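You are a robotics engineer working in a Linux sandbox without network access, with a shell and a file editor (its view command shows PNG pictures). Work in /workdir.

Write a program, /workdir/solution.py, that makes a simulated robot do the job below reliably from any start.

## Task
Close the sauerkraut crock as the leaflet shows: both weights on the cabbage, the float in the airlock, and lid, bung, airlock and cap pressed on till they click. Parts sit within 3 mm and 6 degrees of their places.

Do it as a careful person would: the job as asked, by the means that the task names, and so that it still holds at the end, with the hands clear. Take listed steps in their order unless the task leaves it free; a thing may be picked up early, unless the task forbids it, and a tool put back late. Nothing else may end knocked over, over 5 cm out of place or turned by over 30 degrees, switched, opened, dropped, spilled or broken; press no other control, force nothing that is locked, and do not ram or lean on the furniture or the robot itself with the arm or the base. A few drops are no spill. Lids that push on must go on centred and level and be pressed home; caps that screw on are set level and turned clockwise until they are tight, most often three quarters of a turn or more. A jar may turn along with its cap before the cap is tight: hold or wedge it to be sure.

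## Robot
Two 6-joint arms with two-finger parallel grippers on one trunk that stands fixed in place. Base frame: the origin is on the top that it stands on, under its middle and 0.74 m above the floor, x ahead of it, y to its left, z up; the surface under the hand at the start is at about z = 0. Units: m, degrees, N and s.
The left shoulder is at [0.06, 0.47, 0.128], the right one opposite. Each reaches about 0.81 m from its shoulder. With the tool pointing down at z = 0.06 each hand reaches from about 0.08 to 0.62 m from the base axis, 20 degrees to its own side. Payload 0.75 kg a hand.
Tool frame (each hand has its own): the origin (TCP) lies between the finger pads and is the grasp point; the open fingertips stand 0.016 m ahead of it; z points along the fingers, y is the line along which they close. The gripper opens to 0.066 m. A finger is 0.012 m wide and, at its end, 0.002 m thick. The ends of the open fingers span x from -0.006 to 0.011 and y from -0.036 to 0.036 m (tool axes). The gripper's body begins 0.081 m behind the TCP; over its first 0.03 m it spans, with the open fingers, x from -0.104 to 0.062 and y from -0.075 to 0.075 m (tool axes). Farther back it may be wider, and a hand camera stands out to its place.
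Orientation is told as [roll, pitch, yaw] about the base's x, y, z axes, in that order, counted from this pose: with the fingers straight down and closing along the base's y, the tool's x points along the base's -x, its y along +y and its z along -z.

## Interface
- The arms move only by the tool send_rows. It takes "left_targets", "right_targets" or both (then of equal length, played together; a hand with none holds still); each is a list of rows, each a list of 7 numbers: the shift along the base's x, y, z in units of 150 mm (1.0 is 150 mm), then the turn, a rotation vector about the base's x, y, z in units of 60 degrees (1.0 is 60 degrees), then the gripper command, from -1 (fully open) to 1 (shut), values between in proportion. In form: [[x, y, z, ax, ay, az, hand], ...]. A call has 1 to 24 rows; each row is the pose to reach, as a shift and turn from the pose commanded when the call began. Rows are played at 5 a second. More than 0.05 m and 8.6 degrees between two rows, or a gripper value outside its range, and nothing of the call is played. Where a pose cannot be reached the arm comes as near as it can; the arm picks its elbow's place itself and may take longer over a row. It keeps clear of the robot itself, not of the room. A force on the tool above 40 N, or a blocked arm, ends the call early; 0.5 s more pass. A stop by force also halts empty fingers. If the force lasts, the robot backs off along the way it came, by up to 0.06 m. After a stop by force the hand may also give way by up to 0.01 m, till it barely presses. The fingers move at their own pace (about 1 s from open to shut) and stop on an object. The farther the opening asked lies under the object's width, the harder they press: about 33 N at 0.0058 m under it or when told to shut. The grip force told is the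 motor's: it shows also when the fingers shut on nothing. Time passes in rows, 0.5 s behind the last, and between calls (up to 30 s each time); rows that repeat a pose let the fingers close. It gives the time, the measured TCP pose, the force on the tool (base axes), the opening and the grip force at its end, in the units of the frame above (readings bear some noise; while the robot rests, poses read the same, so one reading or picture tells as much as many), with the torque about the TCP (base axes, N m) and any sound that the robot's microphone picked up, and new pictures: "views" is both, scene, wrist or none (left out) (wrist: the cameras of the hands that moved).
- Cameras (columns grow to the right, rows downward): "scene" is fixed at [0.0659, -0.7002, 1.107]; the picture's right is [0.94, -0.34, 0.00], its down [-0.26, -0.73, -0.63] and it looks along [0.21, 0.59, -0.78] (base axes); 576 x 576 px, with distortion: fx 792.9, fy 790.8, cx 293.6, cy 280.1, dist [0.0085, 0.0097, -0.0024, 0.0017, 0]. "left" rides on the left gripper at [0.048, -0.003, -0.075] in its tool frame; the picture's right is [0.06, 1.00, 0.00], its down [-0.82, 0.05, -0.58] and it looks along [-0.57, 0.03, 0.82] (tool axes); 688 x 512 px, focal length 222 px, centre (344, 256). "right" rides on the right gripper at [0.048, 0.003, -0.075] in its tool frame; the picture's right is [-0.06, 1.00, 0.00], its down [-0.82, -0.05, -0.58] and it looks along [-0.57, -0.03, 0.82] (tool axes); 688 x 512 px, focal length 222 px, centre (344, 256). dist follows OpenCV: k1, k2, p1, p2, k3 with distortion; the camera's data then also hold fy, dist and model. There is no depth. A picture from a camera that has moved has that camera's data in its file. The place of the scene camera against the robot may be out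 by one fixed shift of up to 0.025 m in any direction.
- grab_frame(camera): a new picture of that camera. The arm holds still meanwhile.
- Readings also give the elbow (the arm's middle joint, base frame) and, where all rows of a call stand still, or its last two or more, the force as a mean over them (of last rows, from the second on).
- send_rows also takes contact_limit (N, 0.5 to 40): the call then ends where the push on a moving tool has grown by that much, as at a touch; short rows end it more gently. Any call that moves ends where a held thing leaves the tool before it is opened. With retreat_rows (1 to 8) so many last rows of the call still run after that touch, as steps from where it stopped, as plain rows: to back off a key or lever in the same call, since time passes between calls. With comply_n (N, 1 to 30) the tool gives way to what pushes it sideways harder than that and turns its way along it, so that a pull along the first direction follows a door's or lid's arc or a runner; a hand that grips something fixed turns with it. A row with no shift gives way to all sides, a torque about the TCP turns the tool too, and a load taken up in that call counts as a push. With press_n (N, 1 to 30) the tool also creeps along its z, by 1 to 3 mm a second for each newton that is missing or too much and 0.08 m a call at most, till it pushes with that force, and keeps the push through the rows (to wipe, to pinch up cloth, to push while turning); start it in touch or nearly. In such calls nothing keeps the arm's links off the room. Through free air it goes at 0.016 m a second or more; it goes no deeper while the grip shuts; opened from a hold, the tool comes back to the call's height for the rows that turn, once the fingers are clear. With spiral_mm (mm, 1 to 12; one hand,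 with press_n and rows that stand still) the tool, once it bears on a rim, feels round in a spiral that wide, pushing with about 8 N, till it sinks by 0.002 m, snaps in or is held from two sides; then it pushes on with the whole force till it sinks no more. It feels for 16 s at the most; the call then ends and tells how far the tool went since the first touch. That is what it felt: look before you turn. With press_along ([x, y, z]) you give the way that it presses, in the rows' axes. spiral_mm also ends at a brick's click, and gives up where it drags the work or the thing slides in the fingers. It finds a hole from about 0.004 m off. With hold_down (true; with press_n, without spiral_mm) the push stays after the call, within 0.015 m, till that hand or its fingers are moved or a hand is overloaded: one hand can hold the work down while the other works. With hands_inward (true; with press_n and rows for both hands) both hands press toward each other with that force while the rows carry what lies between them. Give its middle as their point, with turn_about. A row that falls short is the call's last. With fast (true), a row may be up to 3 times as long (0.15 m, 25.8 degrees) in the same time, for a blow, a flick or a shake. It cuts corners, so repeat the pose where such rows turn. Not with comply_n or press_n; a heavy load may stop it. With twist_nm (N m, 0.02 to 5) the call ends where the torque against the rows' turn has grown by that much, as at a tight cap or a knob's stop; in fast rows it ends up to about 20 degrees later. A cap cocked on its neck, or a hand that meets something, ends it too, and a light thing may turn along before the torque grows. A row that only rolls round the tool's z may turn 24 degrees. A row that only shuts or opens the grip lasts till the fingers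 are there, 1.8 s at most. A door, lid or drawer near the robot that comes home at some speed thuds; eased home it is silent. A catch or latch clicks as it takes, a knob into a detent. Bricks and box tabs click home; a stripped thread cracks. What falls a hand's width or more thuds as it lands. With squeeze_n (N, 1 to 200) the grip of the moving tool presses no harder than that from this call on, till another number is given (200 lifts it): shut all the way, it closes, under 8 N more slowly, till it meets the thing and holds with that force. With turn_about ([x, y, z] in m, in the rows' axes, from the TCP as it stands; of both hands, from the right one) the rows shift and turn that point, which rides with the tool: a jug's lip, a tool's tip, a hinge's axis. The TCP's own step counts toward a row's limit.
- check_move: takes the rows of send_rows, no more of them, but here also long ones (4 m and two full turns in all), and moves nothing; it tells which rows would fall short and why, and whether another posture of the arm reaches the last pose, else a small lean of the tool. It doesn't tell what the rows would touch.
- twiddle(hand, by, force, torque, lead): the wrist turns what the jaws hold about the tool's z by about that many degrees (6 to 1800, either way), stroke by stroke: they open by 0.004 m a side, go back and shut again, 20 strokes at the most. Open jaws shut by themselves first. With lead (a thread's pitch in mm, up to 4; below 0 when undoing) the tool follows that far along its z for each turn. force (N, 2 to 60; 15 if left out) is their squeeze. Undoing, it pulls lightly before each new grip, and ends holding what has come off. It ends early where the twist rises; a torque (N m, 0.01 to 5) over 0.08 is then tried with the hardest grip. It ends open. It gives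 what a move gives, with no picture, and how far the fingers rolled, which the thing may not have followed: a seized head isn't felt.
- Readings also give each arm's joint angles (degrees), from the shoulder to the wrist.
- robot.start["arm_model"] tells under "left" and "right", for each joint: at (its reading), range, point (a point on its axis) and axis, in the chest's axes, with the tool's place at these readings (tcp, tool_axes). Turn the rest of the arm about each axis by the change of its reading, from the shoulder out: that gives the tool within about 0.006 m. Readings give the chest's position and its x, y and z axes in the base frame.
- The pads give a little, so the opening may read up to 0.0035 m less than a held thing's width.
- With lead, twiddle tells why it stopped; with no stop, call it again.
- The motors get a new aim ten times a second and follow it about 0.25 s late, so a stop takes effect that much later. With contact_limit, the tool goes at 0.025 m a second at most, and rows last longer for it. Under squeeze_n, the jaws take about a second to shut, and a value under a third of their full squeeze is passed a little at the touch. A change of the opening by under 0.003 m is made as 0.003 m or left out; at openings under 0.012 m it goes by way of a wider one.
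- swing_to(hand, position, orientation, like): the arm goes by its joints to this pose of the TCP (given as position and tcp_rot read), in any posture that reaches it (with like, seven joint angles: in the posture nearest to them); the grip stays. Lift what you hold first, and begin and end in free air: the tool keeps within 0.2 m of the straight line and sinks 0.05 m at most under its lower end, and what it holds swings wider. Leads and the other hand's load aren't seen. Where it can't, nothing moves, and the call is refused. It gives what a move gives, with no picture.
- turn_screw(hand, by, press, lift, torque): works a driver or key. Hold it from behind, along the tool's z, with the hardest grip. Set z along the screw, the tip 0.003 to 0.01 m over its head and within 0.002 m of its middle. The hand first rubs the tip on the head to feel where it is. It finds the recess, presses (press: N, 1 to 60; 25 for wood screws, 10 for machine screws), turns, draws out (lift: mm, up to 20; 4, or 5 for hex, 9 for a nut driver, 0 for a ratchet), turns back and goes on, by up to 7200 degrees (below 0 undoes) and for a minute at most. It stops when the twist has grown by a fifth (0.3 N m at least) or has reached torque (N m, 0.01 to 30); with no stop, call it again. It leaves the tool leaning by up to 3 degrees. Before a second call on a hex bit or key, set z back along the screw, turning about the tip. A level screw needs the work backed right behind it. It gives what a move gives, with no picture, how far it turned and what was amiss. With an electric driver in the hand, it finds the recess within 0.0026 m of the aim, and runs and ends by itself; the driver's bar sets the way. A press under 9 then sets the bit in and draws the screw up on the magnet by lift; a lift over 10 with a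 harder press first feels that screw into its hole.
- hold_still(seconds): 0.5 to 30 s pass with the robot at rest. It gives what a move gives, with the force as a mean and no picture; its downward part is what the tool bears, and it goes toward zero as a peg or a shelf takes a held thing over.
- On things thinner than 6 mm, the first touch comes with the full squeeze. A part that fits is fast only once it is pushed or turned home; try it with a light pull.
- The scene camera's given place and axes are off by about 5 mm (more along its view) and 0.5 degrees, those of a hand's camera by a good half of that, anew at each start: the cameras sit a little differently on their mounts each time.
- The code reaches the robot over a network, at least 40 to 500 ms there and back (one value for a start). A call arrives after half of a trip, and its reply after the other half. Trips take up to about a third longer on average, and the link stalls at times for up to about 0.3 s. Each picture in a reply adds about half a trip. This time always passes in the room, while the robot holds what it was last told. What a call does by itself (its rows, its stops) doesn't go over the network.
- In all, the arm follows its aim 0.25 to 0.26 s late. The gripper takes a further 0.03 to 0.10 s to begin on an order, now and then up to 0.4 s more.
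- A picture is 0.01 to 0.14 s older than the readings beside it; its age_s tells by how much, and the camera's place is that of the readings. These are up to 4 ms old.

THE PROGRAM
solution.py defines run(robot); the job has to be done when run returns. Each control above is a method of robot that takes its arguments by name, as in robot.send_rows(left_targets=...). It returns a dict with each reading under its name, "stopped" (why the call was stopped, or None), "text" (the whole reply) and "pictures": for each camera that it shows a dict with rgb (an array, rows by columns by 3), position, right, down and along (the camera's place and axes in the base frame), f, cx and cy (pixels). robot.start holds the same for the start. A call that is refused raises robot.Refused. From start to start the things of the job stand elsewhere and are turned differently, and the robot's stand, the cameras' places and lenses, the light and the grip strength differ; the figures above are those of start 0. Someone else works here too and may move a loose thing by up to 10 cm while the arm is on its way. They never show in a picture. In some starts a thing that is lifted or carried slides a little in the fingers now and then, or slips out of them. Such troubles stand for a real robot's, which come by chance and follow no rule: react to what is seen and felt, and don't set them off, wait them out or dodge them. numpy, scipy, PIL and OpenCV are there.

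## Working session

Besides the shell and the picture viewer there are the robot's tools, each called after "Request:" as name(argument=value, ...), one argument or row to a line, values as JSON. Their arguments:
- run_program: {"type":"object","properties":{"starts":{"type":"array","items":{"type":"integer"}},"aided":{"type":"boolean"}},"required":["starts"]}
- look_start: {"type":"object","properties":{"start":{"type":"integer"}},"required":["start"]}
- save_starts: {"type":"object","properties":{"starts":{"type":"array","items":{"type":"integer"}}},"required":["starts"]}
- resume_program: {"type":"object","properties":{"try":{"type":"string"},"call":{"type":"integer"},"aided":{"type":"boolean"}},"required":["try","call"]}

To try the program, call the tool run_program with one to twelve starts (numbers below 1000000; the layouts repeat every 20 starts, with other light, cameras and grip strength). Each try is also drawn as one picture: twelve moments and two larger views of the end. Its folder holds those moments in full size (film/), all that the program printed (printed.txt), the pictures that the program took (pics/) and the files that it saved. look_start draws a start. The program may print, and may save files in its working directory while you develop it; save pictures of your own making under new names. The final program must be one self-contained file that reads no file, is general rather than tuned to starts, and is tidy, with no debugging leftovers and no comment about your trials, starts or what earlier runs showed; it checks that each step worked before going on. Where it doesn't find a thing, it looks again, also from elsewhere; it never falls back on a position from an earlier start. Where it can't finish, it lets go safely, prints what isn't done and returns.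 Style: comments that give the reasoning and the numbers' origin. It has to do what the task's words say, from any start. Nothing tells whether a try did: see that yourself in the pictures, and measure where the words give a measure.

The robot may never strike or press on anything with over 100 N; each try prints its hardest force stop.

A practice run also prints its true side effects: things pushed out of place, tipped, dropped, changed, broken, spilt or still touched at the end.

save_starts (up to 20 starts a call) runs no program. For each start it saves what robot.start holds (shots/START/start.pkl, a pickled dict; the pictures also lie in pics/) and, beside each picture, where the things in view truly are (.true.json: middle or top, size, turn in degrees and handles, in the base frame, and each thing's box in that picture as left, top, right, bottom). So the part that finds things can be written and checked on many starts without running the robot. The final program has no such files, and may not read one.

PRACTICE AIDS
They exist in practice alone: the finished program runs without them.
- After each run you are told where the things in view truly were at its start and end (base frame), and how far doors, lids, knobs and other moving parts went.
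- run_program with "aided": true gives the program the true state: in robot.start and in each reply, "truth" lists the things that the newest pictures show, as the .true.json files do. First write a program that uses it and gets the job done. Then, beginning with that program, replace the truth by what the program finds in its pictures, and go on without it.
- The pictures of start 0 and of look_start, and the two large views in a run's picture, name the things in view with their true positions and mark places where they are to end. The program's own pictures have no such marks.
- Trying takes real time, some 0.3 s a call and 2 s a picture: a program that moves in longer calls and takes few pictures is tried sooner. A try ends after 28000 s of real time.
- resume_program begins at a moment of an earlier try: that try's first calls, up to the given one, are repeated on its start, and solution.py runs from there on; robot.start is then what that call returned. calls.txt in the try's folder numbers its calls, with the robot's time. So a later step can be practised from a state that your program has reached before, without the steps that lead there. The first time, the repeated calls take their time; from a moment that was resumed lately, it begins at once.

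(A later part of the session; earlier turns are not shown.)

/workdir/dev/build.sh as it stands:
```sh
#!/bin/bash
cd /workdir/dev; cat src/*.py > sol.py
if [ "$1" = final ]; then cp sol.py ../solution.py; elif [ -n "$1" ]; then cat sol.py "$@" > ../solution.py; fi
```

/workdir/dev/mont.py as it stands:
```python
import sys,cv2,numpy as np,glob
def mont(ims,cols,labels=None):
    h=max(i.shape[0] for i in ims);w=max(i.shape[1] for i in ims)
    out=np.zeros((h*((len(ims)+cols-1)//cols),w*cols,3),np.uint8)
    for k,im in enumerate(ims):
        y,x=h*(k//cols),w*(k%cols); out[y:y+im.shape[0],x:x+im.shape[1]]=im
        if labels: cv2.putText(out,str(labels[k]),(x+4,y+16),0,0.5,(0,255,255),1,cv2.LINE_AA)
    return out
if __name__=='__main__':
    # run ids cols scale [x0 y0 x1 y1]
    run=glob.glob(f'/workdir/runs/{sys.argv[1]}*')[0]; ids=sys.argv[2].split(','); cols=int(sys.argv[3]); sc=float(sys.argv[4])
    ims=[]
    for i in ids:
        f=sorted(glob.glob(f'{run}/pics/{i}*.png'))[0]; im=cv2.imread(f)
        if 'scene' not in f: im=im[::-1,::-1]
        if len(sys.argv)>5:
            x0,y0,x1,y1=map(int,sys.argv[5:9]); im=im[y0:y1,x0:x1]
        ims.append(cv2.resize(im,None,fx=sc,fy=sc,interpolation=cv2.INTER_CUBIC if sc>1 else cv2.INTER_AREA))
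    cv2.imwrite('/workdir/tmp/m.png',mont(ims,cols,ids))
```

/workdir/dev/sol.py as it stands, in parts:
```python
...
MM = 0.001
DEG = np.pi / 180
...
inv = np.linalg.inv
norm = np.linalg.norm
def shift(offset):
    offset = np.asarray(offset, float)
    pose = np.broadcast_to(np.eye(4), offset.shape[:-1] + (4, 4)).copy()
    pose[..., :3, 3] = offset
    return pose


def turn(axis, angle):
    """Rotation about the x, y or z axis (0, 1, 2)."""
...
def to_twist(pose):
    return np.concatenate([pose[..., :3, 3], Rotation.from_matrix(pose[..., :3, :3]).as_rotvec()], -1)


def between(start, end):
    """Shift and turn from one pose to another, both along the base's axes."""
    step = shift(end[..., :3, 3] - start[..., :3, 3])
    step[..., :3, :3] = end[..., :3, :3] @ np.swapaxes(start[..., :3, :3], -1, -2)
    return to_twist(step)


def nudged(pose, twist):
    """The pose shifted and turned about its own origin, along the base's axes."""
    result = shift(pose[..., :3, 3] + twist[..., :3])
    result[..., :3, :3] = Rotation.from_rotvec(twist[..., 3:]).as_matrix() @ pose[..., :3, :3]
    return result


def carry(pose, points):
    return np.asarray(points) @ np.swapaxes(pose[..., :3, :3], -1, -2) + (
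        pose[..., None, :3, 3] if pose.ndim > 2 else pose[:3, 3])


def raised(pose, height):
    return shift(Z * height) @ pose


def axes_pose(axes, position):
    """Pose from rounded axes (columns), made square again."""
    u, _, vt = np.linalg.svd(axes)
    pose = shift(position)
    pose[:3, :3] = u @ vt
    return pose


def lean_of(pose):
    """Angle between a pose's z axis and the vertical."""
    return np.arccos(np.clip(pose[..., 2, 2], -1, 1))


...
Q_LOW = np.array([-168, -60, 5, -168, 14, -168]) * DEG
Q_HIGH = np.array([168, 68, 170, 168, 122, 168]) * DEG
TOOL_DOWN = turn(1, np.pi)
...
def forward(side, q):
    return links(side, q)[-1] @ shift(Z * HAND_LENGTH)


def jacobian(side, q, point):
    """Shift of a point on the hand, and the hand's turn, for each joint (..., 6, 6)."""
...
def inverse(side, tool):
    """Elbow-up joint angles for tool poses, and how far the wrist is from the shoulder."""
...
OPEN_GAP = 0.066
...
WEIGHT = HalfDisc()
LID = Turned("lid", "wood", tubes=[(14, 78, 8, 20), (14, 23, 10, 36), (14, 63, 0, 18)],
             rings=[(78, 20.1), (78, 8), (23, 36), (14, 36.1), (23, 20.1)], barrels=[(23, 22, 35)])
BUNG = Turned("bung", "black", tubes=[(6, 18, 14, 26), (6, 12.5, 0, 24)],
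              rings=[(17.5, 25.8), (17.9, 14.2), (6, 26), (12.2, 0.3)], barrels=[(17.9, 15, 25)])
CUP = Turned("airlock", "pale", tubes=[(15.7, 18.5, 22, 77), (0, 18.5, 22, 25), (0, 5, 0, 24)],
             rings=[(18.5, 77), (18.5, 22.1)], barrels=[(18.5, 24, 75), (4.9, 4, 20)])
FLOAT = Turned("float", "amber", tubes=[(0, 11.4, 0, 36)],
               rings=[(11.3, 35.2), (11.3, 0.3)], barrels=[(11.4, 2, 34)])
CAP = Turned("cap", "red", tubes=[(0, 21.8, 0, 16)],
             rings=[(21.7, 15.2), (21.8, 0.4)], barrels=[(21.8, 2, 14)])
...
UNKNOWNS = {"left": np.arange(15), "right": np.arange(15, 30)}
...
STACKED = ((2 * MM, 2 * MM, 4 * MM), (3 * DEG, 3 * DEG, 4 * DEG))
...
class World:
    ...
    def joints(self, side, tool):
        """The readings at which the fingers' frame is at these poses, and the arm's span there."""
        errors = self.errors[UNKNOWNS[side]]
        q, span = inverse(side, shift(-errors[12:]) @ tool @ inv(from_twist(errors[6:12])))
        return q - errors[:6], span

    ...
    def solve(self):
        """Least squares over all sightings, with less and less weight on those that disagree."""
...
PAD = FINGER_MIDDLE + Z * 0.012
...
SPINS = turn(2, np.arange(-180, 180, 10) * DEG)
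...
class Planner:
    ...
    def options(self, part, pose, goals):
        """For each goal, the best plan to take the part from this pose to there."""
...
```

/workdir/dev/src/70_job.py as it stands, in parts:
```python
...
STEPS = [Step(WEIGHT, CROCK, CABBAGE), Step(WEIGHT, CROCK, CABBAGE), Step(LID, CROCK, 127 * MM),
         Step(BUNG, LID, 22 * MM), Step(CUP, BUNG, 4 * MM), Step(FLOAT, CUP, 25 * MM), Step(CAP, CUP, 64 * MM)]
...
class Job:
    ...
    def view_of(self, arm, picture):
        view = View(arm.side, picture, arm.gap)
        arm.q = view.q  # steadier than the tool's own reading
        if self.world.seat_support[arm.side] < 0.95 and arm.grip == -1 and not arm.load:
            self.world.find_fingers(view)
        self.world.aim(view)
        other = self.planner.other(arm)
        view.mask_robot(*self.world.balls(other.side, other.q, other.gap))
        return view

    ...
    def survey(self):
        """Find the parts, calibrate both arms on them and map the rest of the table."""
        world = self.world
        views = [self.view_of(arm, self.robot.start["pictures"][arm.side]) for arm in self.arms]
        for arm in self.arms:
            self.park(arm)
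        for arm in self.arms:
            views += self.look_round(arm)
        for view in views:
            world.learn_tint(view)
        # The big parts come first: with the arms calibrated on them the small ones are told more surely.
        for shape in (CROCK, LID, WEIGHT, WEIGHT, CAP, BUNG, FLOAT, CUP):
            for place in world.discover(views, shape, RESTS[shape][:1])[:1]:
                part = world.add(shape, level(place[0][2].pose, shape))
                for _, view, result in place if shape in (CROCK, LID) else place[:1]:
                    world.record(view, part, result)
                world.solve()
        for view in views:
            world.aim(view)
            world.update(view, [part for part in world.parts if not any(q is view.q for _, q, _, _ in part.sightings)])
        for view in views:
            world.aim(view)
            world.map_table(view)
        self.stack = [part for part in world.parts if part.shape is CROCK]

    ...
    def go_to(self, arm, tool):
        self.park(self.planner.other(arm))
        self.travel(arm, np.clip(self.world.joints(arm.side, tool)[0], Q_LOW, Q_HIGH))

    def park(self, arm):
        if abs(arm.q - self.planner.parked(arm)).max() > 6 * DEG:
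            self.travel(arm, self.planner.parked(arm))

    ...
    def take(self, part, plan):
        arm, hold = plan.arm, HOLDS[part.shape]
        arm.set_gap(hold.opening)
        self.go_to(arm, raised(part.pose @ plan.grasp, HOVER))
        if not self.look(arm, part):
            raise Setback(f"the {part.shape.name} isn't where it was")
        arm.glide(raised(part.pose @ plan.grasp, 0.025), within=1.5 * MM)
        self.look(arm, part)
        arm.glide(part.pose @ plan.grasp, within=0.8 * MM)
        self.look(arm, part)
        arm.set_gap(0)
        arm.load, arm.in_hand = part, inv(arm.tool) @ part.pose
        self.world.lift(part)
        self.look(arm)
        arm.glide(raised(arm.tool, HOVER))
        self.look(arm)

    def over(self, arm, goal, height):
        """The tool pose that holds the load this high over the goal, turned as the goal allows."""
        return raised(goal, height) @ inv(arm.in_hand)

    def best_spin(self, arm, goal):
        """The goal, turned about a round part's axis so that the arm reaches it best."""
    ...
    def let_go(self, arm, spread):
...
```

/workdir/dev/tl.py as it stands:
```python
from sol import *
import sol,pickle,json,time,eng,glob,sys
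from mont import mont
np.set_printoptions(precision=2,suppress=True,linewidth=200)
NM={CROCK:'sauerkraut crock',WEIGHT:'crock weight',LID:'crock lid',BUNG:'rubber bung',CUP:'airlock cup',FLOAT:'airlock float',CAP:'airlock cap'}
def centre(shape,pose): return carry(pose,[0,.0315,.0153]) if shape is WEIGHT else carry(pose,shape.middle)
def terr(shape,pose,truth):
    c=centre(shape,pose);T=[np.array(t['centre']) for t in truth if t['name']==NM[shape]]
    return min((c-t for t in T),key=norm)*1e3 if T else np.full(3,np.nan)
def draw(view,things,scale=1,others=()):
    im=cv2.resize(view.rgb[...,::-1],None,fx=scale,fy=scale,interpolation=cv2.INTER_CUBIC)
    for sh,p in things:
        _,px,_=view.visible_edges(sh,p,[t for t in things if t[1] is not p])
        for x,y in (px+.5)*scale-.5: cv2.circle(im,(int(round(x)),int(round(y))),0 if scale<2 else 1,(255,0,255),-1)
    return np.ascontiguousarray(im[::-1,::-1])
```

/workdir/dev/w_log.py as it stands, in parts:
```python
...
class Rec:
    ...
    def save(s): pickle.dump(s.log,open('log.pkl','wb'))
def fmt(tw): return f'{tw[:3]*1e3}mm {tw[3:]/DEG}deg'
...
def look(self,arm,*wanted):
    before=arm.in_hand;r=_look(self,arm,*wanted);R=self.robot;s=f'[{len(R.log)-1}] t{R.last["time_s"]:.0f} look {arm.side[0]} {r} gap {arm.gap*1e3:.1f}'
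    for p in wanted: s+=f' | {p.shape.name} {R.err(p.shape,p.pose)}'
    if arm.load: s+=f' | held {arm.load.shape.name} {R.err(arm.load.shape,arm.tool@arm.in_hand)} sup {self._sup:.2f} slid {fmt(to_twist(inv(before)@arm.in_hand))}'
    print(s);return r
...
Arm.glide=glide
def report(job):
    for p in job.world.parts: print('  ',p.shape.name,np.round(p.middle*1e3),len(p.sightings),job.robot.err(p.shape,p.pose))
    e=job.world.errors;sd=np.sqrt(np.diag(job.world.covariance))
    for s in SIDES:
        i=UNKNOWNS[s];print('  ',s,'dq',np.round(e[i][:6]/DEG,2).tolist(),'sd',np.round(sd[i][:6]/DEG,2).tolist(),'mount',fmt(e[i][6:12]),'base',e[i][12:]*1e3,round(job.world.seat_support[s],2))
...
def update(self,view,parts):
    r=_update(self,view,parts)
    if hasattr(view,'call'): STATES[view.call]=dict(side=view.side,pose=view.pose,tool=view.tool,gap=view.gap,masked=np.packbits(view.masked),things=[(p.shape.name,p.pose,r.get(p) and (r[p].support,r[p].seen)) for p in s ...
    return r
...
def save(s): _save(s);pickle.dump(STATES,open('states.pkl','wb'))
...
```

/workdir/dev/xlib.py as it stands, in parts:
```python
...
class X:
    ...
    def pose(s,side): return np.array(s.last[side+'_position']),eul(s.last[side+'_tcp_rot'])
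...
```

```bash
cd /workdir/dev; cat > src/50_arm.py <<'E'


# ---------------------------------------------------------------------------
# Moving.
# ---------------------------------------------------------------------------
class Setback(Exception):
    """A step went wrong in a way that another attempt may mend."""


# Friction lets each joint rest this far behind its aim (measured from the readings
# after moves either way).  Leading the aim by as much lands the tool where it is wanted.
DEAD_BAND = np.array([0.28, 0.42, 0.48, 0.06, 0.06, 0.06]) * DEG
# The longest row: a little under the interface's 0.05 m and 8.6 degrees.
ROW = np.array([0.042, 7.2 * DEG])
ROW_UNITS = np.repeat([0.15, 60 * DEG], 3)
# The robot leaves its motors' aims alone for changes under about a millimetre;
# a brief roll of the wrist makes it work them out afresh.
FLICK = np.eye(6)[5] * 1.5 * DEG


def length_of(twist):
    """How far a twist shifts, and how far it turns."""
    return np.stack([norm(twist[..., :3], axis=-1), norm(twist[..., 3:], axis=-1)], -1)


def densely(path, step):
    """Joint angles along straight legs through the path, at most a step apart."""
    legs = [np.linspace(start, end, 2 + int(abs(end - start).max() / step))[1:] for start, end in zip(path, path[1:])]
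    return np.vstack([path[0], *legs])


class Arm:
    def __init__(self, robot, world, side):
        self.robot, self.world, self.side = robot, world, side
        self.offsets = []  # of the camera's reading from the tool's, which has a small fixed error
        self.read(robot.start)
        self.aim = self.q  # the joint angles that the motors are aiming at
        self.grip = -1.0
        self.load = None  # the part in the fingers
        self.in_hand = None  # its pose in the tool frame
        self.clicks = 0

    def read(self, reply):
        turned = Rotation.from_euler("xyz", reply[self.side + "_tcp_rot"], degrees=True).as_matrix()
        self.reading = axes_pose(turned, reply[self.side + "_position"]) @ TOOL_DOWN
        offset = np.median(self.offsets, axis=0) if self.offsets else np.zeros(6)
        self.q = inverse(self.side, nudged(self.reading, offset))[0]
        self.gap = reply[self.side + "_finger_gap"]
        self.force = np.array(reply[self.side + "_force"])

    @property
    def tool(self):
        return self.world.tool(self.side, self.q)

    def send(self, aims, **options):
        """Play joint aims as rows.  Returns why the robot stopped early, if it did."""
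        for first in range(0, len(aims), 24):
            batch = np.array(aims[first:first + 24])
            rows = between(forward(self.side, self.aim), forward(self.side, batch)) / ROW_UNITS
            rows = np.c_[rows, np.full(len(rows), self.grip)]
            reply = self.robot.send_rows(**{self.side + "_targets": rows.tolist()}, views="none", **options)
            self.read(reply)
            self.clicks += "click" in reply["text"].lower()
            # After a stop the robot counts from where the tool is.
            self.aim = self.q if reply["stopped"] else batch[-1]
            if reply["stopped"]:
                return reply["stopped"]
        return None

    def follow(self, path, pace=1.0, rest=1):
        """Move along a path of joint angles, easing in and out, at this share of the top speed."""
        path = densely([self.q, *path], 0.25 * DEG)
        leads = [np.clip(self.aim - self.q, -DEAD_BAND, DEAD_BAND)]
        for step in np.diff(path, axis=0):
            leads.append(np.clip(leads[-1] + 5 * step, -DEAD_BAND, DEAD_BAND))
        aims = np.vstack([self.aim, (path + leads)[1:]])
        poses = forward(self.side, aims)
        progress = np.r_[0, np.cumsum((length_of(between(poses[:-1], poses[1:])) / ROW).max(1) + 1e-9)]
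        share = np.linspace(0, 1, 2 + int(1.5 * progress[-1] / pace))[1:]
        marks = np.r_[3 * share**2 - 2 * share**3, np.ones(rest)] * progress[-1]
        stopped = self.send(np.stack([np.interp(marks, progress, joint) for joint in aims.T], 1))
        if stopped:
            raise Setback(f"the {self.side} arm was stopped: {stopped}")

    def reckon_sag(self):
        """In free air, a lag beyond the dead band is sag; the next moves allow for it."""
        self.aim = self.q + np.clip(self.aim - self.q, -DEAD_BAND, DEAD_BAND)

    def line_to(self, tool):
        """Joint angles along the straight way to a pose."""
        step = between(self.tool, tool)
        shares = np.linspace(0, 1, 2 + int((length_of(step) / [0.01, 3 * DEG]).max()))[1:]
        return list(np.clip(self.world.joints(self.side, nudged(self.tool, np.outer(shares, step)))[0],
                            Q_LOW - 5 * DEG, Q_HIGH + 3 * DEG))

    def glide(self, tool, pace=0.3):
        """Move straight to a pose through free air; it lands within some millimetres."""
        self.follow(self.line_to(tool), pace)
        if length_of(between(self.tool, tool))[0] > 0.02:
            raise Setback(f"the {self.side} hand met something on its way")
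        self.reckon_sag()

    def lower(self, tool, spot, within=0.7 * MM, step=6 * MM):
        """Come down to a pose in short steps, with a spot of the tool frame kept right over its place.

        The three big joints stick by millimetres whenever they turn back, so they only carry
        the hand down, and the wrist, which runs freely, mends the small sideways misses.
        Returns whether the tool got there: it has met something if it stays behind its aim."""
        behind, sideways = 0.0, [0, 1, 5]
        for _ in range(8 + int(length_of(between(self.tool, tool))[0] / step)):
            here = self.tool @ shift(spot)
            miss = between(here, tool @ shift(spot))
            aside = norm(miss[:2])
            if aside < within and miss[2] > -MM:
                break
            coarse = aside > 3 * MM or norm(miss[3:5]) > 2 * DEG
            miss[2] = 0 if aside > within + 1.5 * MM else np.clip(miss[2], -step, 0)
            levers = jacobian(self.side, self.q + self.world.errors[UNKNOWNS[self.side]][:6], here[:3, 3])
            change = np.linalg.solve(levers, miss if coarse else miss * np.eye(6)[2])
            if not coarse:
                change[3:] += np.linalg.solve(levers[sideways, 3:], 0.8 * miss[sideways])
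            aim = self.aim + change * min(1, 5 * DEG / abs(change).max())
            if self.send([aim + FLICK, aim, aim]):
                return False
            behind = max(0, behind - miss[2] - (here[2, 3] - carry(self.tool, spot)[2]))
            if behind > 9 * MM:
                return False
        return carry(self.tool, spot)[2] < carry(tool, spot)[2] + 2 * MM

    def set_gap(self, gap):
        """Open or shut the fingers to this gap (0 grips with the full force)."""
        self.grip = float(np.clip(1 - 2 * gap / OPEN_GAP, -1, 1))
        self.send([self.aim] * 3)
E
python3 - <<'E'
import re
p='/workdir/dev/src/70_job.py';s=open(p).read()
s=s.replace("""        arm.q = view.q  # steadier than the tool's own reading
""","""        arm.q = view.q
        arm.offsets.append(between(arm.reading, view.read_tool))
""")
s=s.replace("""        for view in views:
            world.aim(view)
            world.update(view, [part for part in world.parts if not any(q is view.q for _, q, _, _ in part.sightings)])
""","""        # Now that all is known roughly, each sighting is made again from a close guess.
        for view in views:
            world.aim(view)
            for part in world.parts:
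                part.sightings = [sighting for sighting in part.sightings if sighting[1] is not view.q]
            world.update(view, world.parts)
""")
s=s.replace("""        arm.glide(raised(part.pose @ plan.grasp, 0.025), within=1.5 * MM)
        self.look(arm, part)
        arm.glide(part.pose @ plan.grasp, within=0.8 * MM)
        self.look(arm, part)
        arm.set_gap(0)
""","""        arm.glide(raised(part.pose @ plan.grasp, 0.025))
        self.look(arm, part)
        arm.lower(part.pose @ plan.grasp, PAD, step=9 * MM)
        arm.set_gap(0)
""")
open(p,'w').write(s)
p='/workdir/dev/w_log.py';s=open(p).read()
s=s.replace("def report(job):","""_lower=Arm.lower
def lower(self,tool,spot,*a,**k):
    n=len(self.robot.log);tr=[];_s=self.send
    def send(*aa,**kk):
        r=_s(*aa,**kk);tr.append(between(tool@shift(spot),self.tool@shift(spot))[:3]*1e3);return r
    self.send=send;m0=between(tool@shift(spot),self.tool@shift(spot))
    try: r=_lower(self,tool,spot,*a,**k)
    finally: del self.send
    print(f'   lower {r} from {m0[:3]*1e3} via',*tr,f'ang {between(tool,self.tool)[3:]/DEG} F{self.force}');return r
Arm.lower=lower
def report(job):""")
open(p,'w').write(s)
E
cat > w_e3.py <<'E'

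def probe(job,arm,n,step=0.003):
    t0=arm.tool;a0=forward(arm.side,arm.aim);q0=arm.q;c0=arm.clicks;aim0=arm.aim
    J=jacobian(arm.side,q0,forward(arm.side,q0)[:3,3])
    for k in range(1,n+1):
        st=arm.send([inverse(arm.side,raised(a0,-step*k))[0]]*3);d=job.robot.last
        print(f'   [{len(job.robot.log)-1}] probe {k*step*1e3:.0f} moved {fmt(between(t0,arm.tool))} F{arm.force} dlag{np.round((arm.aim-arm.q-aim0+q0)/DEG,2).tolist()} tau{np.round(J.T@np.r_[arm.force,d[arm.side+"_torque"]],2).tolist()} gap {arm.gap*1e3:.1f}')
        if st or arm.clicks>c0 or arm.force[2]>34: break
    if not st: arm.send([inverse(arm.side,raised(a0,(arm.tool-t0)[2,3]))[0]]*3)
def run(robot):
    R=Rec(robot);job=Job(R);W=job.world
    try:
        t=time.process_time();job.survey();print('survey cpu',time.process_time()-t,R.last['time_s']);report(job)
        crock=job.stack[0];first=None
        for step in STEPS:
            part=[p for p in W.parts if p.shape is step.shape and p not in job.stack][0]
            sup=[p for p in job.stack if p.shape is step.support][0]
            base=shift(sup.pose[:3,3]+Z*step.height)
            goals=base@SPINS[::2] if step.shape is WEIGHT else base[None]
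            if step.shape is WEIGHT and first is not None: goals=(first@turn(2,np.pi))[None]
            plan=min(job.planner.options(part,part.pose,goals),key=lambda p:p.cost);arm=plan.arm
            print('==',step.shape.name,arm.side,plan.cost,lean_of(plan.grasp@TOOL_DOWN)/DEG)
            if step.shape is WEIGHT: first=plan.goal
            job.take(part,plan)
            goal=job.best_spin(arm,plan.goal);rel=inv(shift(sup.pose[:3,3]))@goal
            G=lambda dy=0:shift(sup.pose[:3,3])@rel@shift(Y*dy)
            hs={WEIGHT:((.07,-.008),(.043,-.008),(.02,-.008),(.019,.001),(0,0)),LID:((.045,0),(.014,0),(0,0)),BUNG:((.05,0),(.019,0),(0,0)),CUP:((.055,0),(.027,0),(0,0)),FLOAT:((.085,0),(.057,0),(.033,0)),CAP:((.045,0),(.018,0),(0,0))}[step.shape]
            job.go_to(arm,job.over(arm,G(hs[0][1]),hs[0][0]));job.look(arm,sup)
            for h,dy in hs[1:]:
                arm.lower(job.over(arm,G(dy),h),arm.in_hand[:3,3])
                job.look(arm,sup)
            if step.shape not in(FLOAT,WEIGHT): probe(job,arm,22);job.look(arm,sup)
            job.let_go(arm,STACKED);job.stack.append(part)
            arm.glide(raised(arm.tool,.04));job.look(arm,sup,part)
            print('   rel',fmt(to_twist(inv(shift(sup.pose[:3,3]))@part.pose)))
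        for a in job.arms: job.park(a);job.look(a)
        report(job)
    except Exception: print(traceback.format_exc())
    finally: R.save()
E
./build.sh w_log.py w_e3.py; python3 -c "import sys;sys.path.insert(0,'..');import solution"
```

```text
(no output)
```

Request:
run_program(
  starts=[4],
  aided=true,
)

```text
start 4: the program ran to its end; ended at 181 s after 90 calls; force stops 0; side effects: kraut weight is still touched; picture: runs/009_start4/film.png
truly, at the start (base frame, m): sauerkraut crock middle [0.33, 0.027, 0.068], turned 93.0 degrees; crock weight middle [0.255, 0.352, 0.016], turned -55.0 degrees; crock weight middle [0.343, 0.228, 0.016], turned -10.0 degrees; airlock float middle [0.476, 0.177, 0.018], turned 129.0 degrees; crock lid middle [0.236, -0.205, 0.018], turned -124.0 degrees; rubber bung middle [0.174, -0.002, 0.013], turned 107.0 degrees; airlock cup middle [0.434, -0.35, 0.019], turned -71.0 degrees; airlock cap middle [0.481, 0.024, 0.008], turned 81.0 degrees; leaflet middle [0.635, 0.276, 0.133], turned -91.0 degrees; mason jar middle [0.65, -0.34, 0.063], turned -99.0 degrees
truly, at the end (base frame, m): sauerkraut crock middle [0.33, 0.027, 0.068], turned 93.0 degrees; crock weight middle [0.255, 0.354, 0.016], turned -53.0 degrees; crock weight middle [0.318, 0.058, 0.114], turned 20.0 degrees; airlock float middle [0.476, 0.177, 0.018], turned 129.0 degrees; crock lid middle [0.236, -0.205, 0.018], turned -124.0 degrees; rubber bung middle [0.174, -0.002, 0.013], turned 107.0 degrees; airlock cup middle [0.434, -0.35, 0.019], turned -71.0 degrees; airlock cap middle [0.481, 0.024, 0.008], turned 81.0 degrees; leaflet middle [0.635, 0.276, 0.133], turned -91.0 degrees; canning jar middle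 [0.65, -0.57, 0.083], turned -77.0 degrees; mason jar middle [0.662, -0.45, 0.063], turned -88.0 degrees; mason jar middle [0.65, -0.34, 0.063], turned -99.0 degrees
eg
   lower True from [ 0.3 -0.1 21. ] via [ 0.5 -0.4 18.5] [0.1 0.7 9.1] [0.4 0.3 3. ] [ 0.3  0.3 -0.3] ang [ 0.3 -0.4  0.1] F[ 5.9 -8.4 -0.8]
[62] t141 look l True gap 13.6 | crock err[ 0.1 -2.4 -0.1] tilt 0.1/0 | held weight err[ 0.  -3.1 -0.7] tilt 0.5/1 sup 0.71 slid [ 0. -0. -0.]mm [-0.2  0.   0.1]deg
   lower True from [ 3.4 -8.3  0.7] via [-1.9 -1.4 -0.4] [ 0.4 -0.1 -0.5] ang [ 0.1 -0.3  0.2] F[ 5.5 -7.  -1.8]
[65] t144 look l True gap 13.6 | crock err[ 0.  -2.4 -0.1] tilt 0.1/0 | held weight err[-0.1 -3.  -0.7] tilt 0.8/1 sup 0.79 slid [ 0.   0.  -0.5]mm [ 0.7  0.  -0.1]deg
   lower True from [-0.3  0.9 18.2] via [-1.3  0.5 12.7] [-0.7  0.1  9. ] [2.1 0.3 3.5] [-0.4 -0.3  1.2] [-0.6  0.6  0.3] [-0.7  0.6  0.4] [ 0.2 -0.7  0.2] [ 0.5 -1.   0.1] [-0.5  0.3  0.2] ang [ 0.2 -0.2 -0.1] F[ 4.5 -7.2 -0.3]
[75] t156 look l True gap 13.6 | crock err[ 0.1 -2.4 -0.1] tilt 0.1/0 | held weight err[ 0.5 -3.5 -0.5] tilt 0.7/1 sup 0.77 slid [-0.2 -0.1  0.1]mm [-0.7  0.2  0. ]deg
   glide x1 miss [ 0.4 -0.8 -5.9]mm [0.1 0.  0.3]deg F[-1.1  1.1 -4. ]
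[78] t161 look l True gap 21.4 | crock err[-0.  -2.5 -0. ] tilt 0.1/0 | weight err[ 0.6 -3.4 -1.4] tilt 1.2/0
   rel [-0.6  0.1 97.3]mm [-0.6 -1.  19.6]deg
== weight left 3.6357235455227674 19.999999999999993
[82] t170 look l True gap 35.4 | weight err[ 2.6 -0.  -0.8] tilt 0.8/0
   glide x1 miss [ 0.1  0.6 -0.5]mm [ 0.  -0.4  0.3]deg F[ 0.9 -0.7  2.6]
[84] t173 look l True gap 35.4 | weight err[ 2.5 -0.1 -0.7] tilt 0.9/0
   lower True from [-0.   1.  24.3] via [ 0.5  0.3 15.3] [-0.5 -0.7  5.5] [-0.8  0.7  1. ] [0.1 0.  0.2] ang [-0.8 -0.1 -0.1] F[ 0.7 -1.1  5.7]
Traceback (most recent call last):
  File "solution.py", line 1347, in run
    job.take(part,plan)
    ~~~~~~~~^^^^^^^^^^^
  File "solution.py", line 1219, in take
    self.look(arm)
    ~~~~~~~~~^^^^^
  File "solution.py", line 1282, in look
    before=arm.in_hand;r=_look(self,arm,*wanted);R=self.robot;s=f'[{len(R.log)-1}] t{R.last["time_s"]:.0f} look {arm.side[0]} {r} gap {arm.gap*1e3:.1f}'
                         ~~~~~^^^^^^^^^^^^^^^^^^
  File "solution.py", line 1182, in look
    self.refit_load(arm, view)
    ~~~~~~~~~~~~~~~^^^^^^^^^^^
  File "solution.py", line 1289, in refit
    self._sup=0;r=_refit(self,arm,view);self._sup=r.support;return r
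                  ~~~~~~^^^^^^^^^^^^^^^
  File "solution.py", line 1171, in refit_load
    raise Setback(f"the {shape.name} doesn't show in the fingers")
<run_path>.Setback: the weight doesn't show in the fingers
```

```bash
cd /workdir/dev; sed -n 11,24p ../runs/009*/printed.txt; python3 ov.py 009 84,90,62,78 2 1.0
```

```text
   right dq [-0.3, -0.15, 0.34, -0.31, 1.02, 2.18] sd [0.16, 0.07, 0.12, 0.03, 0.09, 0.4] mount [-0.2  1.3 -1. ]mm [-0.1  0.   0. ]deg base [ 0.1 -1.3  0.3] 1.0
== weight left 1.0173753876838878 0.0
[35] t107 look l True gap 36.1 | weight err[ 1.3 -2.4 -0.7] tilt 0.3/0
   glide x1 miss [-4.1 -0.9 -2.3]mm [ 0.5  0.3 -0.2]deg F[ 0.3 -1.5  2.3]
[37] t109 look l True gap 36.1 | weight err[ 1.3 -2.4 -0.6] tilt 0.5/0
   lower True from [-4.1 -0.6 22.4] via [-0.9  1.7 20.3] [ 1.4 -0.4 13.1] [ 0.1 -0.4  4. ] [-0.  -0.5  0.4] ang [-0.2  0.4  0. ] F[ 0.4 -0.8  3. ]
[43] t116 look l True gap 13.6 | held weight err[ 0.9 -2.8 -0.1] tilt 0.7/0 sup 0.83 slid [ 0.  -0.5  0.6]mm [ 0.2 -0.1  0.3]deg
   glide x1 miss [-1.4  1.2 -5.4]mm [ 0.6  0.9 -0.3]deg F[-1.1  0.2 -6.3]
[45] t119 look l True gap 13.6 | held weight err[ 0.8 -2.6  0.5] tilt 2.2/1 sup 0.82 slid [-0.   0.1 -0.8]mm [ 1.1 -0.9  0.2]deg
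[47] t123 look l True gap 13.6 | crock err[ 0.1 -2.4 -0.1] tilt 0.1/0 | held weight err[-0.4 -3.3  0.9] tilt 0.9/1 sup 0.75 slid [-0.5 -0.2 -1.9]mm [-0.9  0.4 -0.3]deg
   lower True from [ 2.3 -0.3 24.3] via [ 0.  -0.9 23.5] [-1.  -0.7 15.1] [0.3 1.1 6.4] [ 0.2  1.1 -0.3] [ 0.3 -1.3 -1.3] [-0.7 -0.3 -1.4] [-1.3  1.3 -1.2] [ 0.5 -0.8 -1.5] [-0.2 -0.2 -1.6] ang [ 0.6 -0.   0.1] F[ 5.6 -7.4 -0.2]
[57] t136 look l True gap 13.6 | crock err[ 0.1 -2.4 -0.1] tilt 0.1/0 | held weight err[-0.  -3.4 -0.3] tilt 0.5/1 sup 0.83 slid [ 0.6 -0.  -0.3]mm [-0.6 -0.3  0.3]deg
   lower True from [ 0.3 -0.1 21. ] via [ 0.5 -0.4 18.5] [0.1 0.7 9.1] [0.4 0.3 3. ] [ 0.3  0.3 -0.3] ang [ 0.3 -0.4  0.1] F[ 5.9 -8.4 -0.8]
[62] t141 look l True gap 13.6 | crock err[ 0.1 -2.4 -0.1] tilt 0.1/0 | held weight err[ 0.  -3.1 -0.7] tilt 0.5/1 sup 0.71 slid [ 0. -0. -0.]mm [-0.2  0.   0.1]deg
```

View /workdir/tmp/m.png

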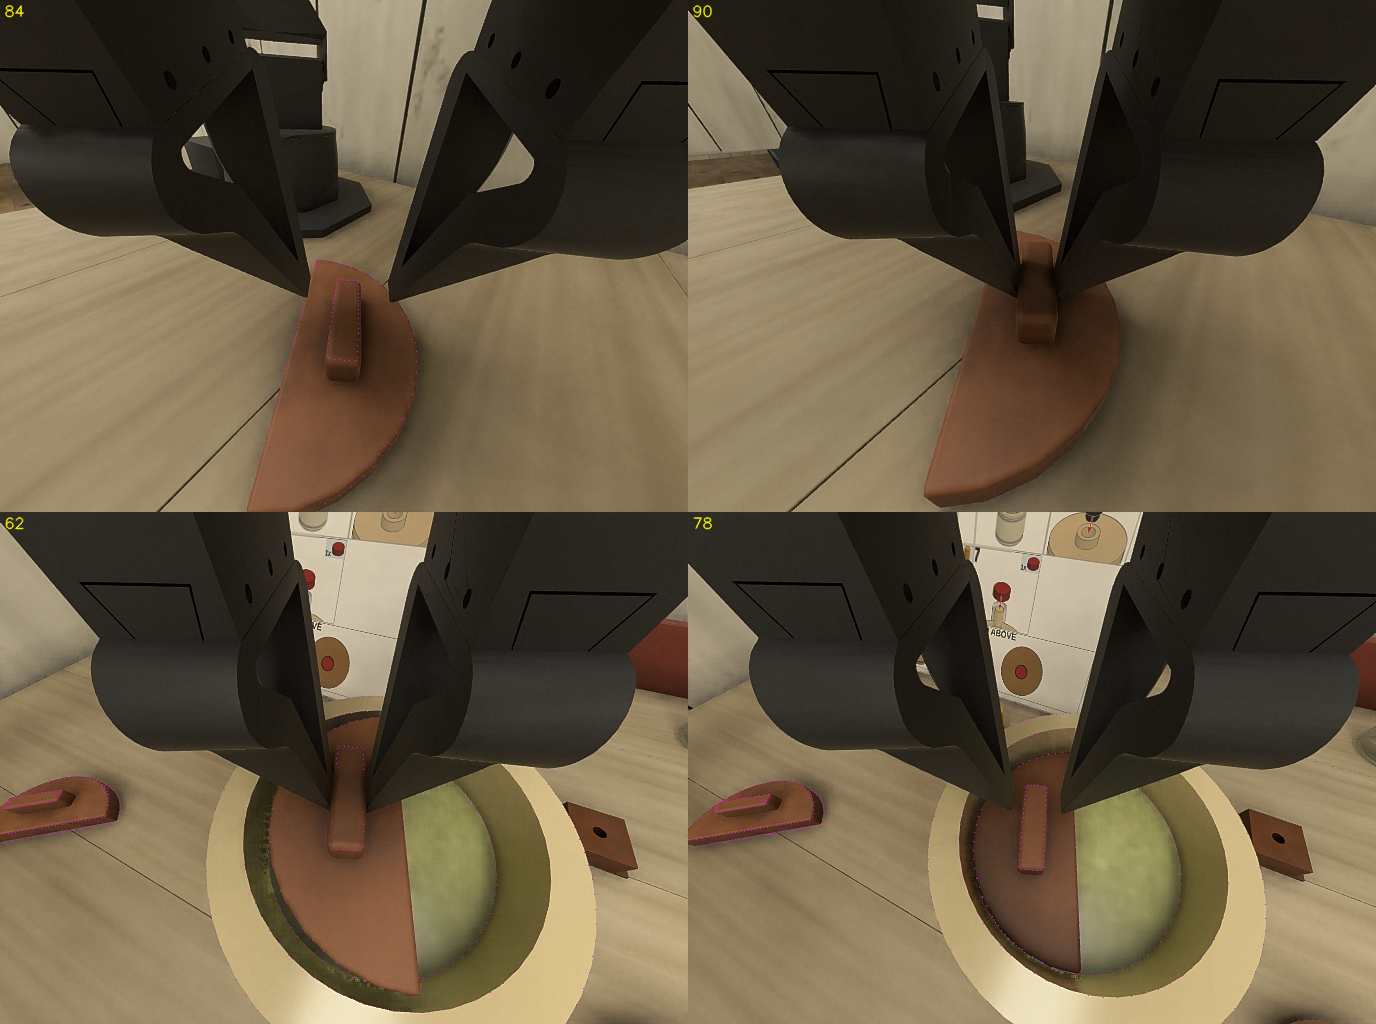

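```bash
cd /workdir/dev; sed -i 's/0.8 \* miss\[sideways\]/0.65 * miss[sideways]/; s/within=0.7 \* MM, step/within=0.9 * MM, step/' src/50_arm.py; sed -i '1a GOOD_SUPPORT=0.42' w_e3.py; ./build.sh w_log.py w_e3.py
```

```text
(no output)
```

Request:
run_program(
  starts=[4],
  aided=true,
)

```text
start 4: the program ran to its end; ended at 105 s after 35 calls; force stops 0; side effects: none; picture: runs/010_start4/film.png
truly, at the start (base frame, m): sauerkraut crock middle [0.33, 0.027, 0.068], turned 93.0 degrees; crock weight middle [0.255, 0.352, 0.016], turned -55.0 degrees; crock weight middle [0.343, 0.228, 0.016], turned -10.0 degrees; airlock float middle [0.476, 0.177, 0.018], turned 129.0 degrees; crock lid middle [0.236, -0.205, 0.018], turned -124.0 degrees; rubber bung middle [0.174, -0.002, 0.013], turned 107.0 degrees; airlock cup middle [0.434, -0.35, 0.019], turned -71.0 degrees; airlock cap middle [0.481, 0.024, 0.008], turned 81.0 degrees; leaflet middle [0.635, 0.276, 0.133], turned -91.0 degrees; mason jar middle [0.65, -0.34, 0.063], turned -99.0 degrees
truly, at the end (base frame, m): sauerkraut crock middle [0.33, 0.027, 0.068], turned 93.0 degrees; crock weight middle [0.255, 0.352, 0.016], turned -55.0 degrees; crock weight middle [0.253, 0.227, 0.016], turned -13.0 degrees; airlock float middle [0.476, 0.177, 0.018], turned 129.0 degrees; crock lid middle [0.236, -0.205, 0.018], turned -124.0 degrees; rubber bung middle [0.174, -0.002, 0.013], turned 107.0 degrees; airlock cup middle [0.434, -0.35, 0.019], turned -71.0 degrees; airlock cap middle [0.481, 0.024, 0.008], turned 81.0 degrees; leaflet middle [0.635, 0.276, 0.133], turned -91.0 degrees; canning jar middle [0.65, -0.57, 0.083], turned -77.0 degrees; mason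 jar middle [0.662, -0.45, 0.063], turned -88.0 degrees; mason jar middle [0.65, -0.34, 0.063], turned -99.0 degrees
survey cpu 14.637239313 85.9
   crock [330.  25.  68.] 12 err[ 0.2 -2.1 -0.1] tilt 0.1/0
   lid [ 234. -207.   18.] 12 err[-1.5 -1.5  0.3] tilt 0.1/0
   weight [343. 221.   7.] 9 err[ 1.4 -2.1 -0.9] tilt 0.2/0
   weight [254. 349.   7.] 11 err[ 2.7 -0.6 -0.7] tilt 0.5/0
   cap [481.  20.   8.] 5 err[-0.  -4.  -0.2] tilt 0.0/0
   bung [174.  -3.  13.] 9 err[-0.4 -0.9  0. ] tilt 0.1/0
   float [478. 174.  18.] 10 err[ 1.6 -2.6 -0.2] tilt 0.2/0
   airlock [ 432. -353.   18.] 10 err[-2.3 -3.2 -0.8] tilt 90.3/90
   left dq [0.17, 0.21, -0.45, -1.66, -0.56, -3.54] sd [0.16, 0.06, 0.11, 0.02, 0.09, 0.4] mount [ 0.3  0.9 -0.1]mm [ 0.2  0.  -0.1]deg base [-0.3  1.3  1.4] 1.0
   right dq [-0.31, -0.03, 0.19, -0.31, 1.07, 2.12] sd [0.16, 0.07, 0.12, 0.03, 0.09, 0.4] mount [-0.2  1.2 -1.3]mm [-0.1  0.   0. ]deg base [ 0.1 -1.2  0.1] 1.0
== weight left 1.0131050456589727 0.0
[35] t105 look l False gap 36.1 | weight err[91.4 -1.  -0.9] tilt 0.2/0
Traceback (most recent call last):
  File "solution.py", line 1348, in run
    job.take(part,plan)
    ~~~~~~~~^^^^^^^^^^^
  File "solution.py", line 1212, in take
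    raise Setback(f"the {part.shape.name} isn't where it was")
<run_path>.Setback: the weight isn't where it was
```

```bash
cd /workdir/dev; awk '/== weight/{n++} n>=2' ../runs/010*/printed.txt | cut -c1-260
```

```text
(no output)
```

```bash
cd /workdir; ls tmp | head -50; ls runs/003*/pics | head -40; python3 - <<'E'
import json,glob
print(open(glob.glob('/workdir/shots/4/*scene*.true.json')[0]).read()[:1800] if glob.glob('/workdir/shots/4/*scene*.true.json') else glob.glob('/workdir/shots/4/*/*'))
E
```

```text
c1.pkl
c2.pkl
m.png
rp
sc0.png
sc12.png
sc18.png
sc6.png
wr0.png
wr12.png
wr16.png
wr4.png
wr8.png
000_left.json
000_left.png
000_right.json
000_right.png
000_scene.json
000_scene.png
003_left.json
003_left.png
007_left.json
007_left.png
010_left.json
010_left.png
014_left.json
014_left.png
017_left.json
017_left.png
021_left.json
021_left.png
026_left.json
026_left.png
029_left.json
029_left.png
031_left.json
031_left.png
034_left.json
034_left.png
037_left.json
037_left.png
039_left.json
039_left.png
042_left.json
042_left.png
046_left.json
046_left.png
048_left.json
048_left.png
050_left.json
050_left.png
054_left.json
054_left.png
['/workdir/shots/4/pics/000_scene.png', '/workdir/shots/4/pics/000_left.json', '/workdir/shots/4/pics/000_left.png', '/workdir/shots/4/pics/000_scene.json', '/workdir/shots/4/pics/000_scene.true.json', '/workdir/shots/4/pics/000_right.true.json', '/workdir/shots/4/pics/000_right.png', '/workdir/shots/4/pics/000_left.true.json', '/workdir/shots/4/pics/000_right.json']
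```

```bash
cd /workdir/dev; python3 - <<'E'
import cv2,numpy as np,glob,json
from mont import mont
ims=[]
for s in range(20):
    T=json.load(open(f'/workdir/shots/{s}/pics/000_scene.true.json'))
    T=T if isinstance(T,list) else T.get('things',T)
    for t in T:
        if t['name']=='leaflet':
            b=t['box'];ims.append(((b[2]-b[0])*(b[3]-b[1]),s,b))
ims.sort(reverse=True);print(ims[:5]);print(T[0])
out=[]
for a,s,b in ims[:2]:
    im=cv2.imread(f'/workdir/shots/{s}/pics/000_scene.png')[int(b[1]):int(b[3]),int(b[0]):int(b[2])]
    out.append(cv2.resize(im,(640,760),interpolation=cv2.INTER_CUBIC))
cv2.imwrite('/workdir/tmp/m.png',np.hstack(out))
E
```

```text
[(59983, 18, [-8, 132, 201, 419]), (59787, 0, [337, 4, 556, 277]), (57084, 16, [322, -14, 535, 254]), (57018, 6, [225, -5, 446, 253]), (50828, 15, [-5, 111, 189, 373])]
{'name': 'sauerkraut crock', 'centre': [0.359, -0.086, 0.068], 'size': [0.156, 0.156, 0.135], 'yaw': 178.0, 'tilt': 0, 'foot_top_z': [0.0, 0.135], 'box': [275, 263, 337, 374]}Traceback (most recent call last):
  File "<stdin>", line 14, in <module>
cv2.error: OpenCV(4.12.0) /io/opencv/modules/imgproc/src/resize.cpp:4208: error: (-215:Assertion failed) !ssize.empty() in function 'resize'
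```

View /workdir/tmp/m.png

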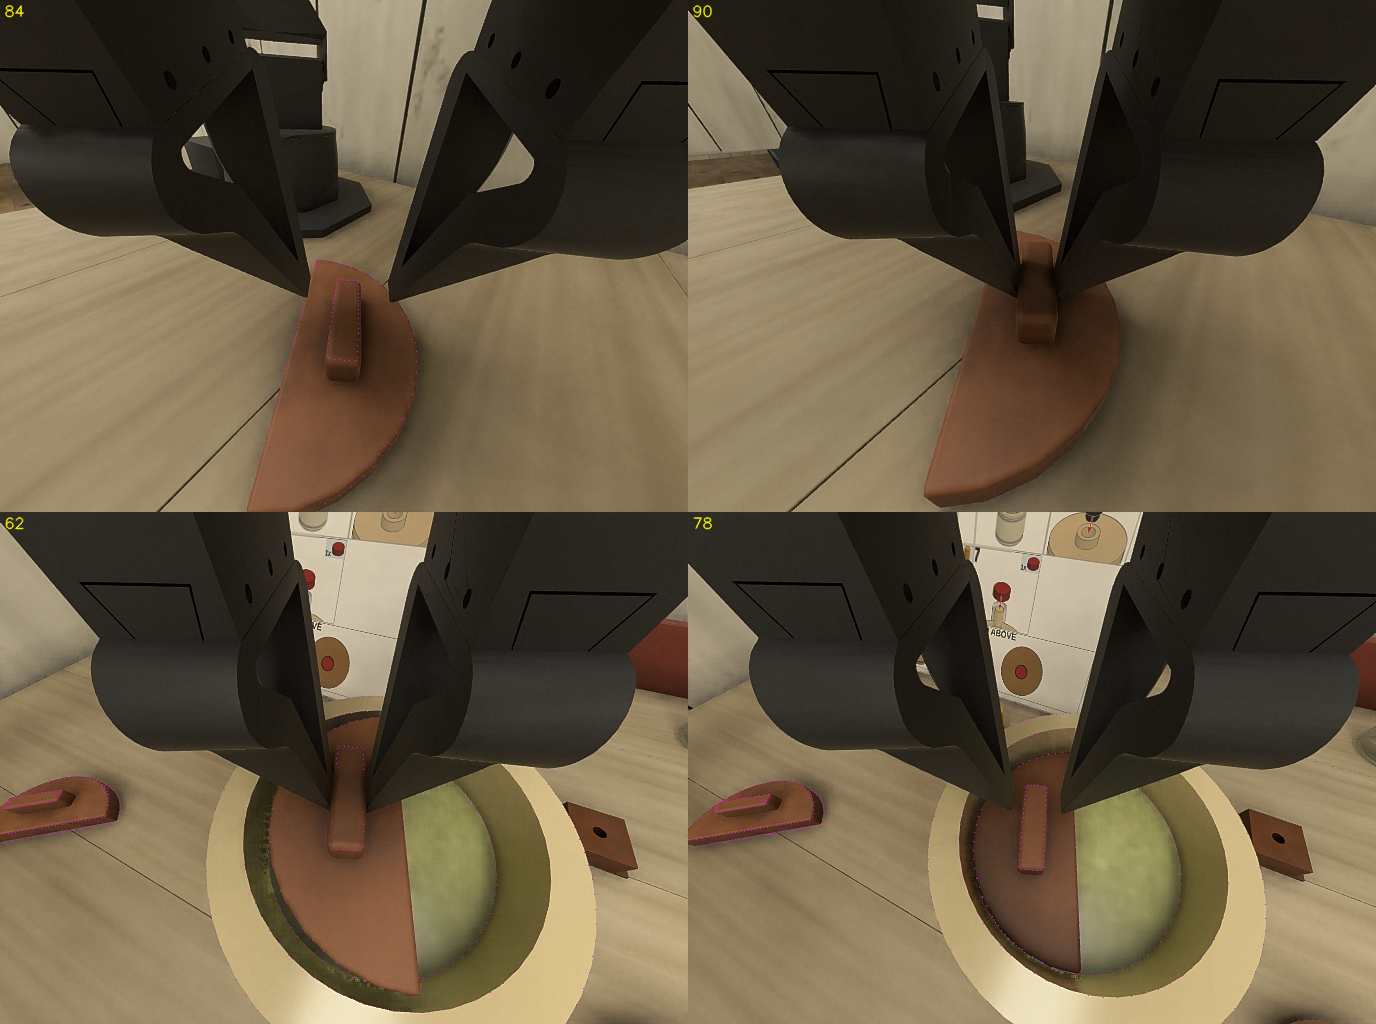

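```bash
cd /workdir/dev; python3 - <<'E'
import cv2,numpy as np,glob,json
best=[]
for f in glob.glob('/workdir/runs/003*/pics/*left.png')+glob.glob('/workdir/runs/003*/pics/*right.png'):
    im=cv2.imread(f).astype(int);red=((im[...,2]-im[...,1]>60)&(im[...,2]-im[...,0]>60));w=(im.min(2)>185)
    best.append((w.sum(),f))
best.sort(reverse=True);print(best[:4])
im=cv2.imread(best[0][1])[::-1,::-1]
a=cv2.resize(im,None,fx=1.5,fy=1.5,interpolation=cv2.INTER_CUBIC)
cv2.imwrite('/workdir/tmp/m.png',a)
E
```

```text
[(np.int64(13389), '/workdir/runs/003_start13/pics/014_left.png'), (np.int64(6760), '/workdir/runs/003_start13/pics/021_left.png'), (np.int64(5574), '/workdir/runs/003_start13/pics/000_left.png'), (np.int64(1800), '/workdir/runs/003_start13/pics/003_left.png')]
```

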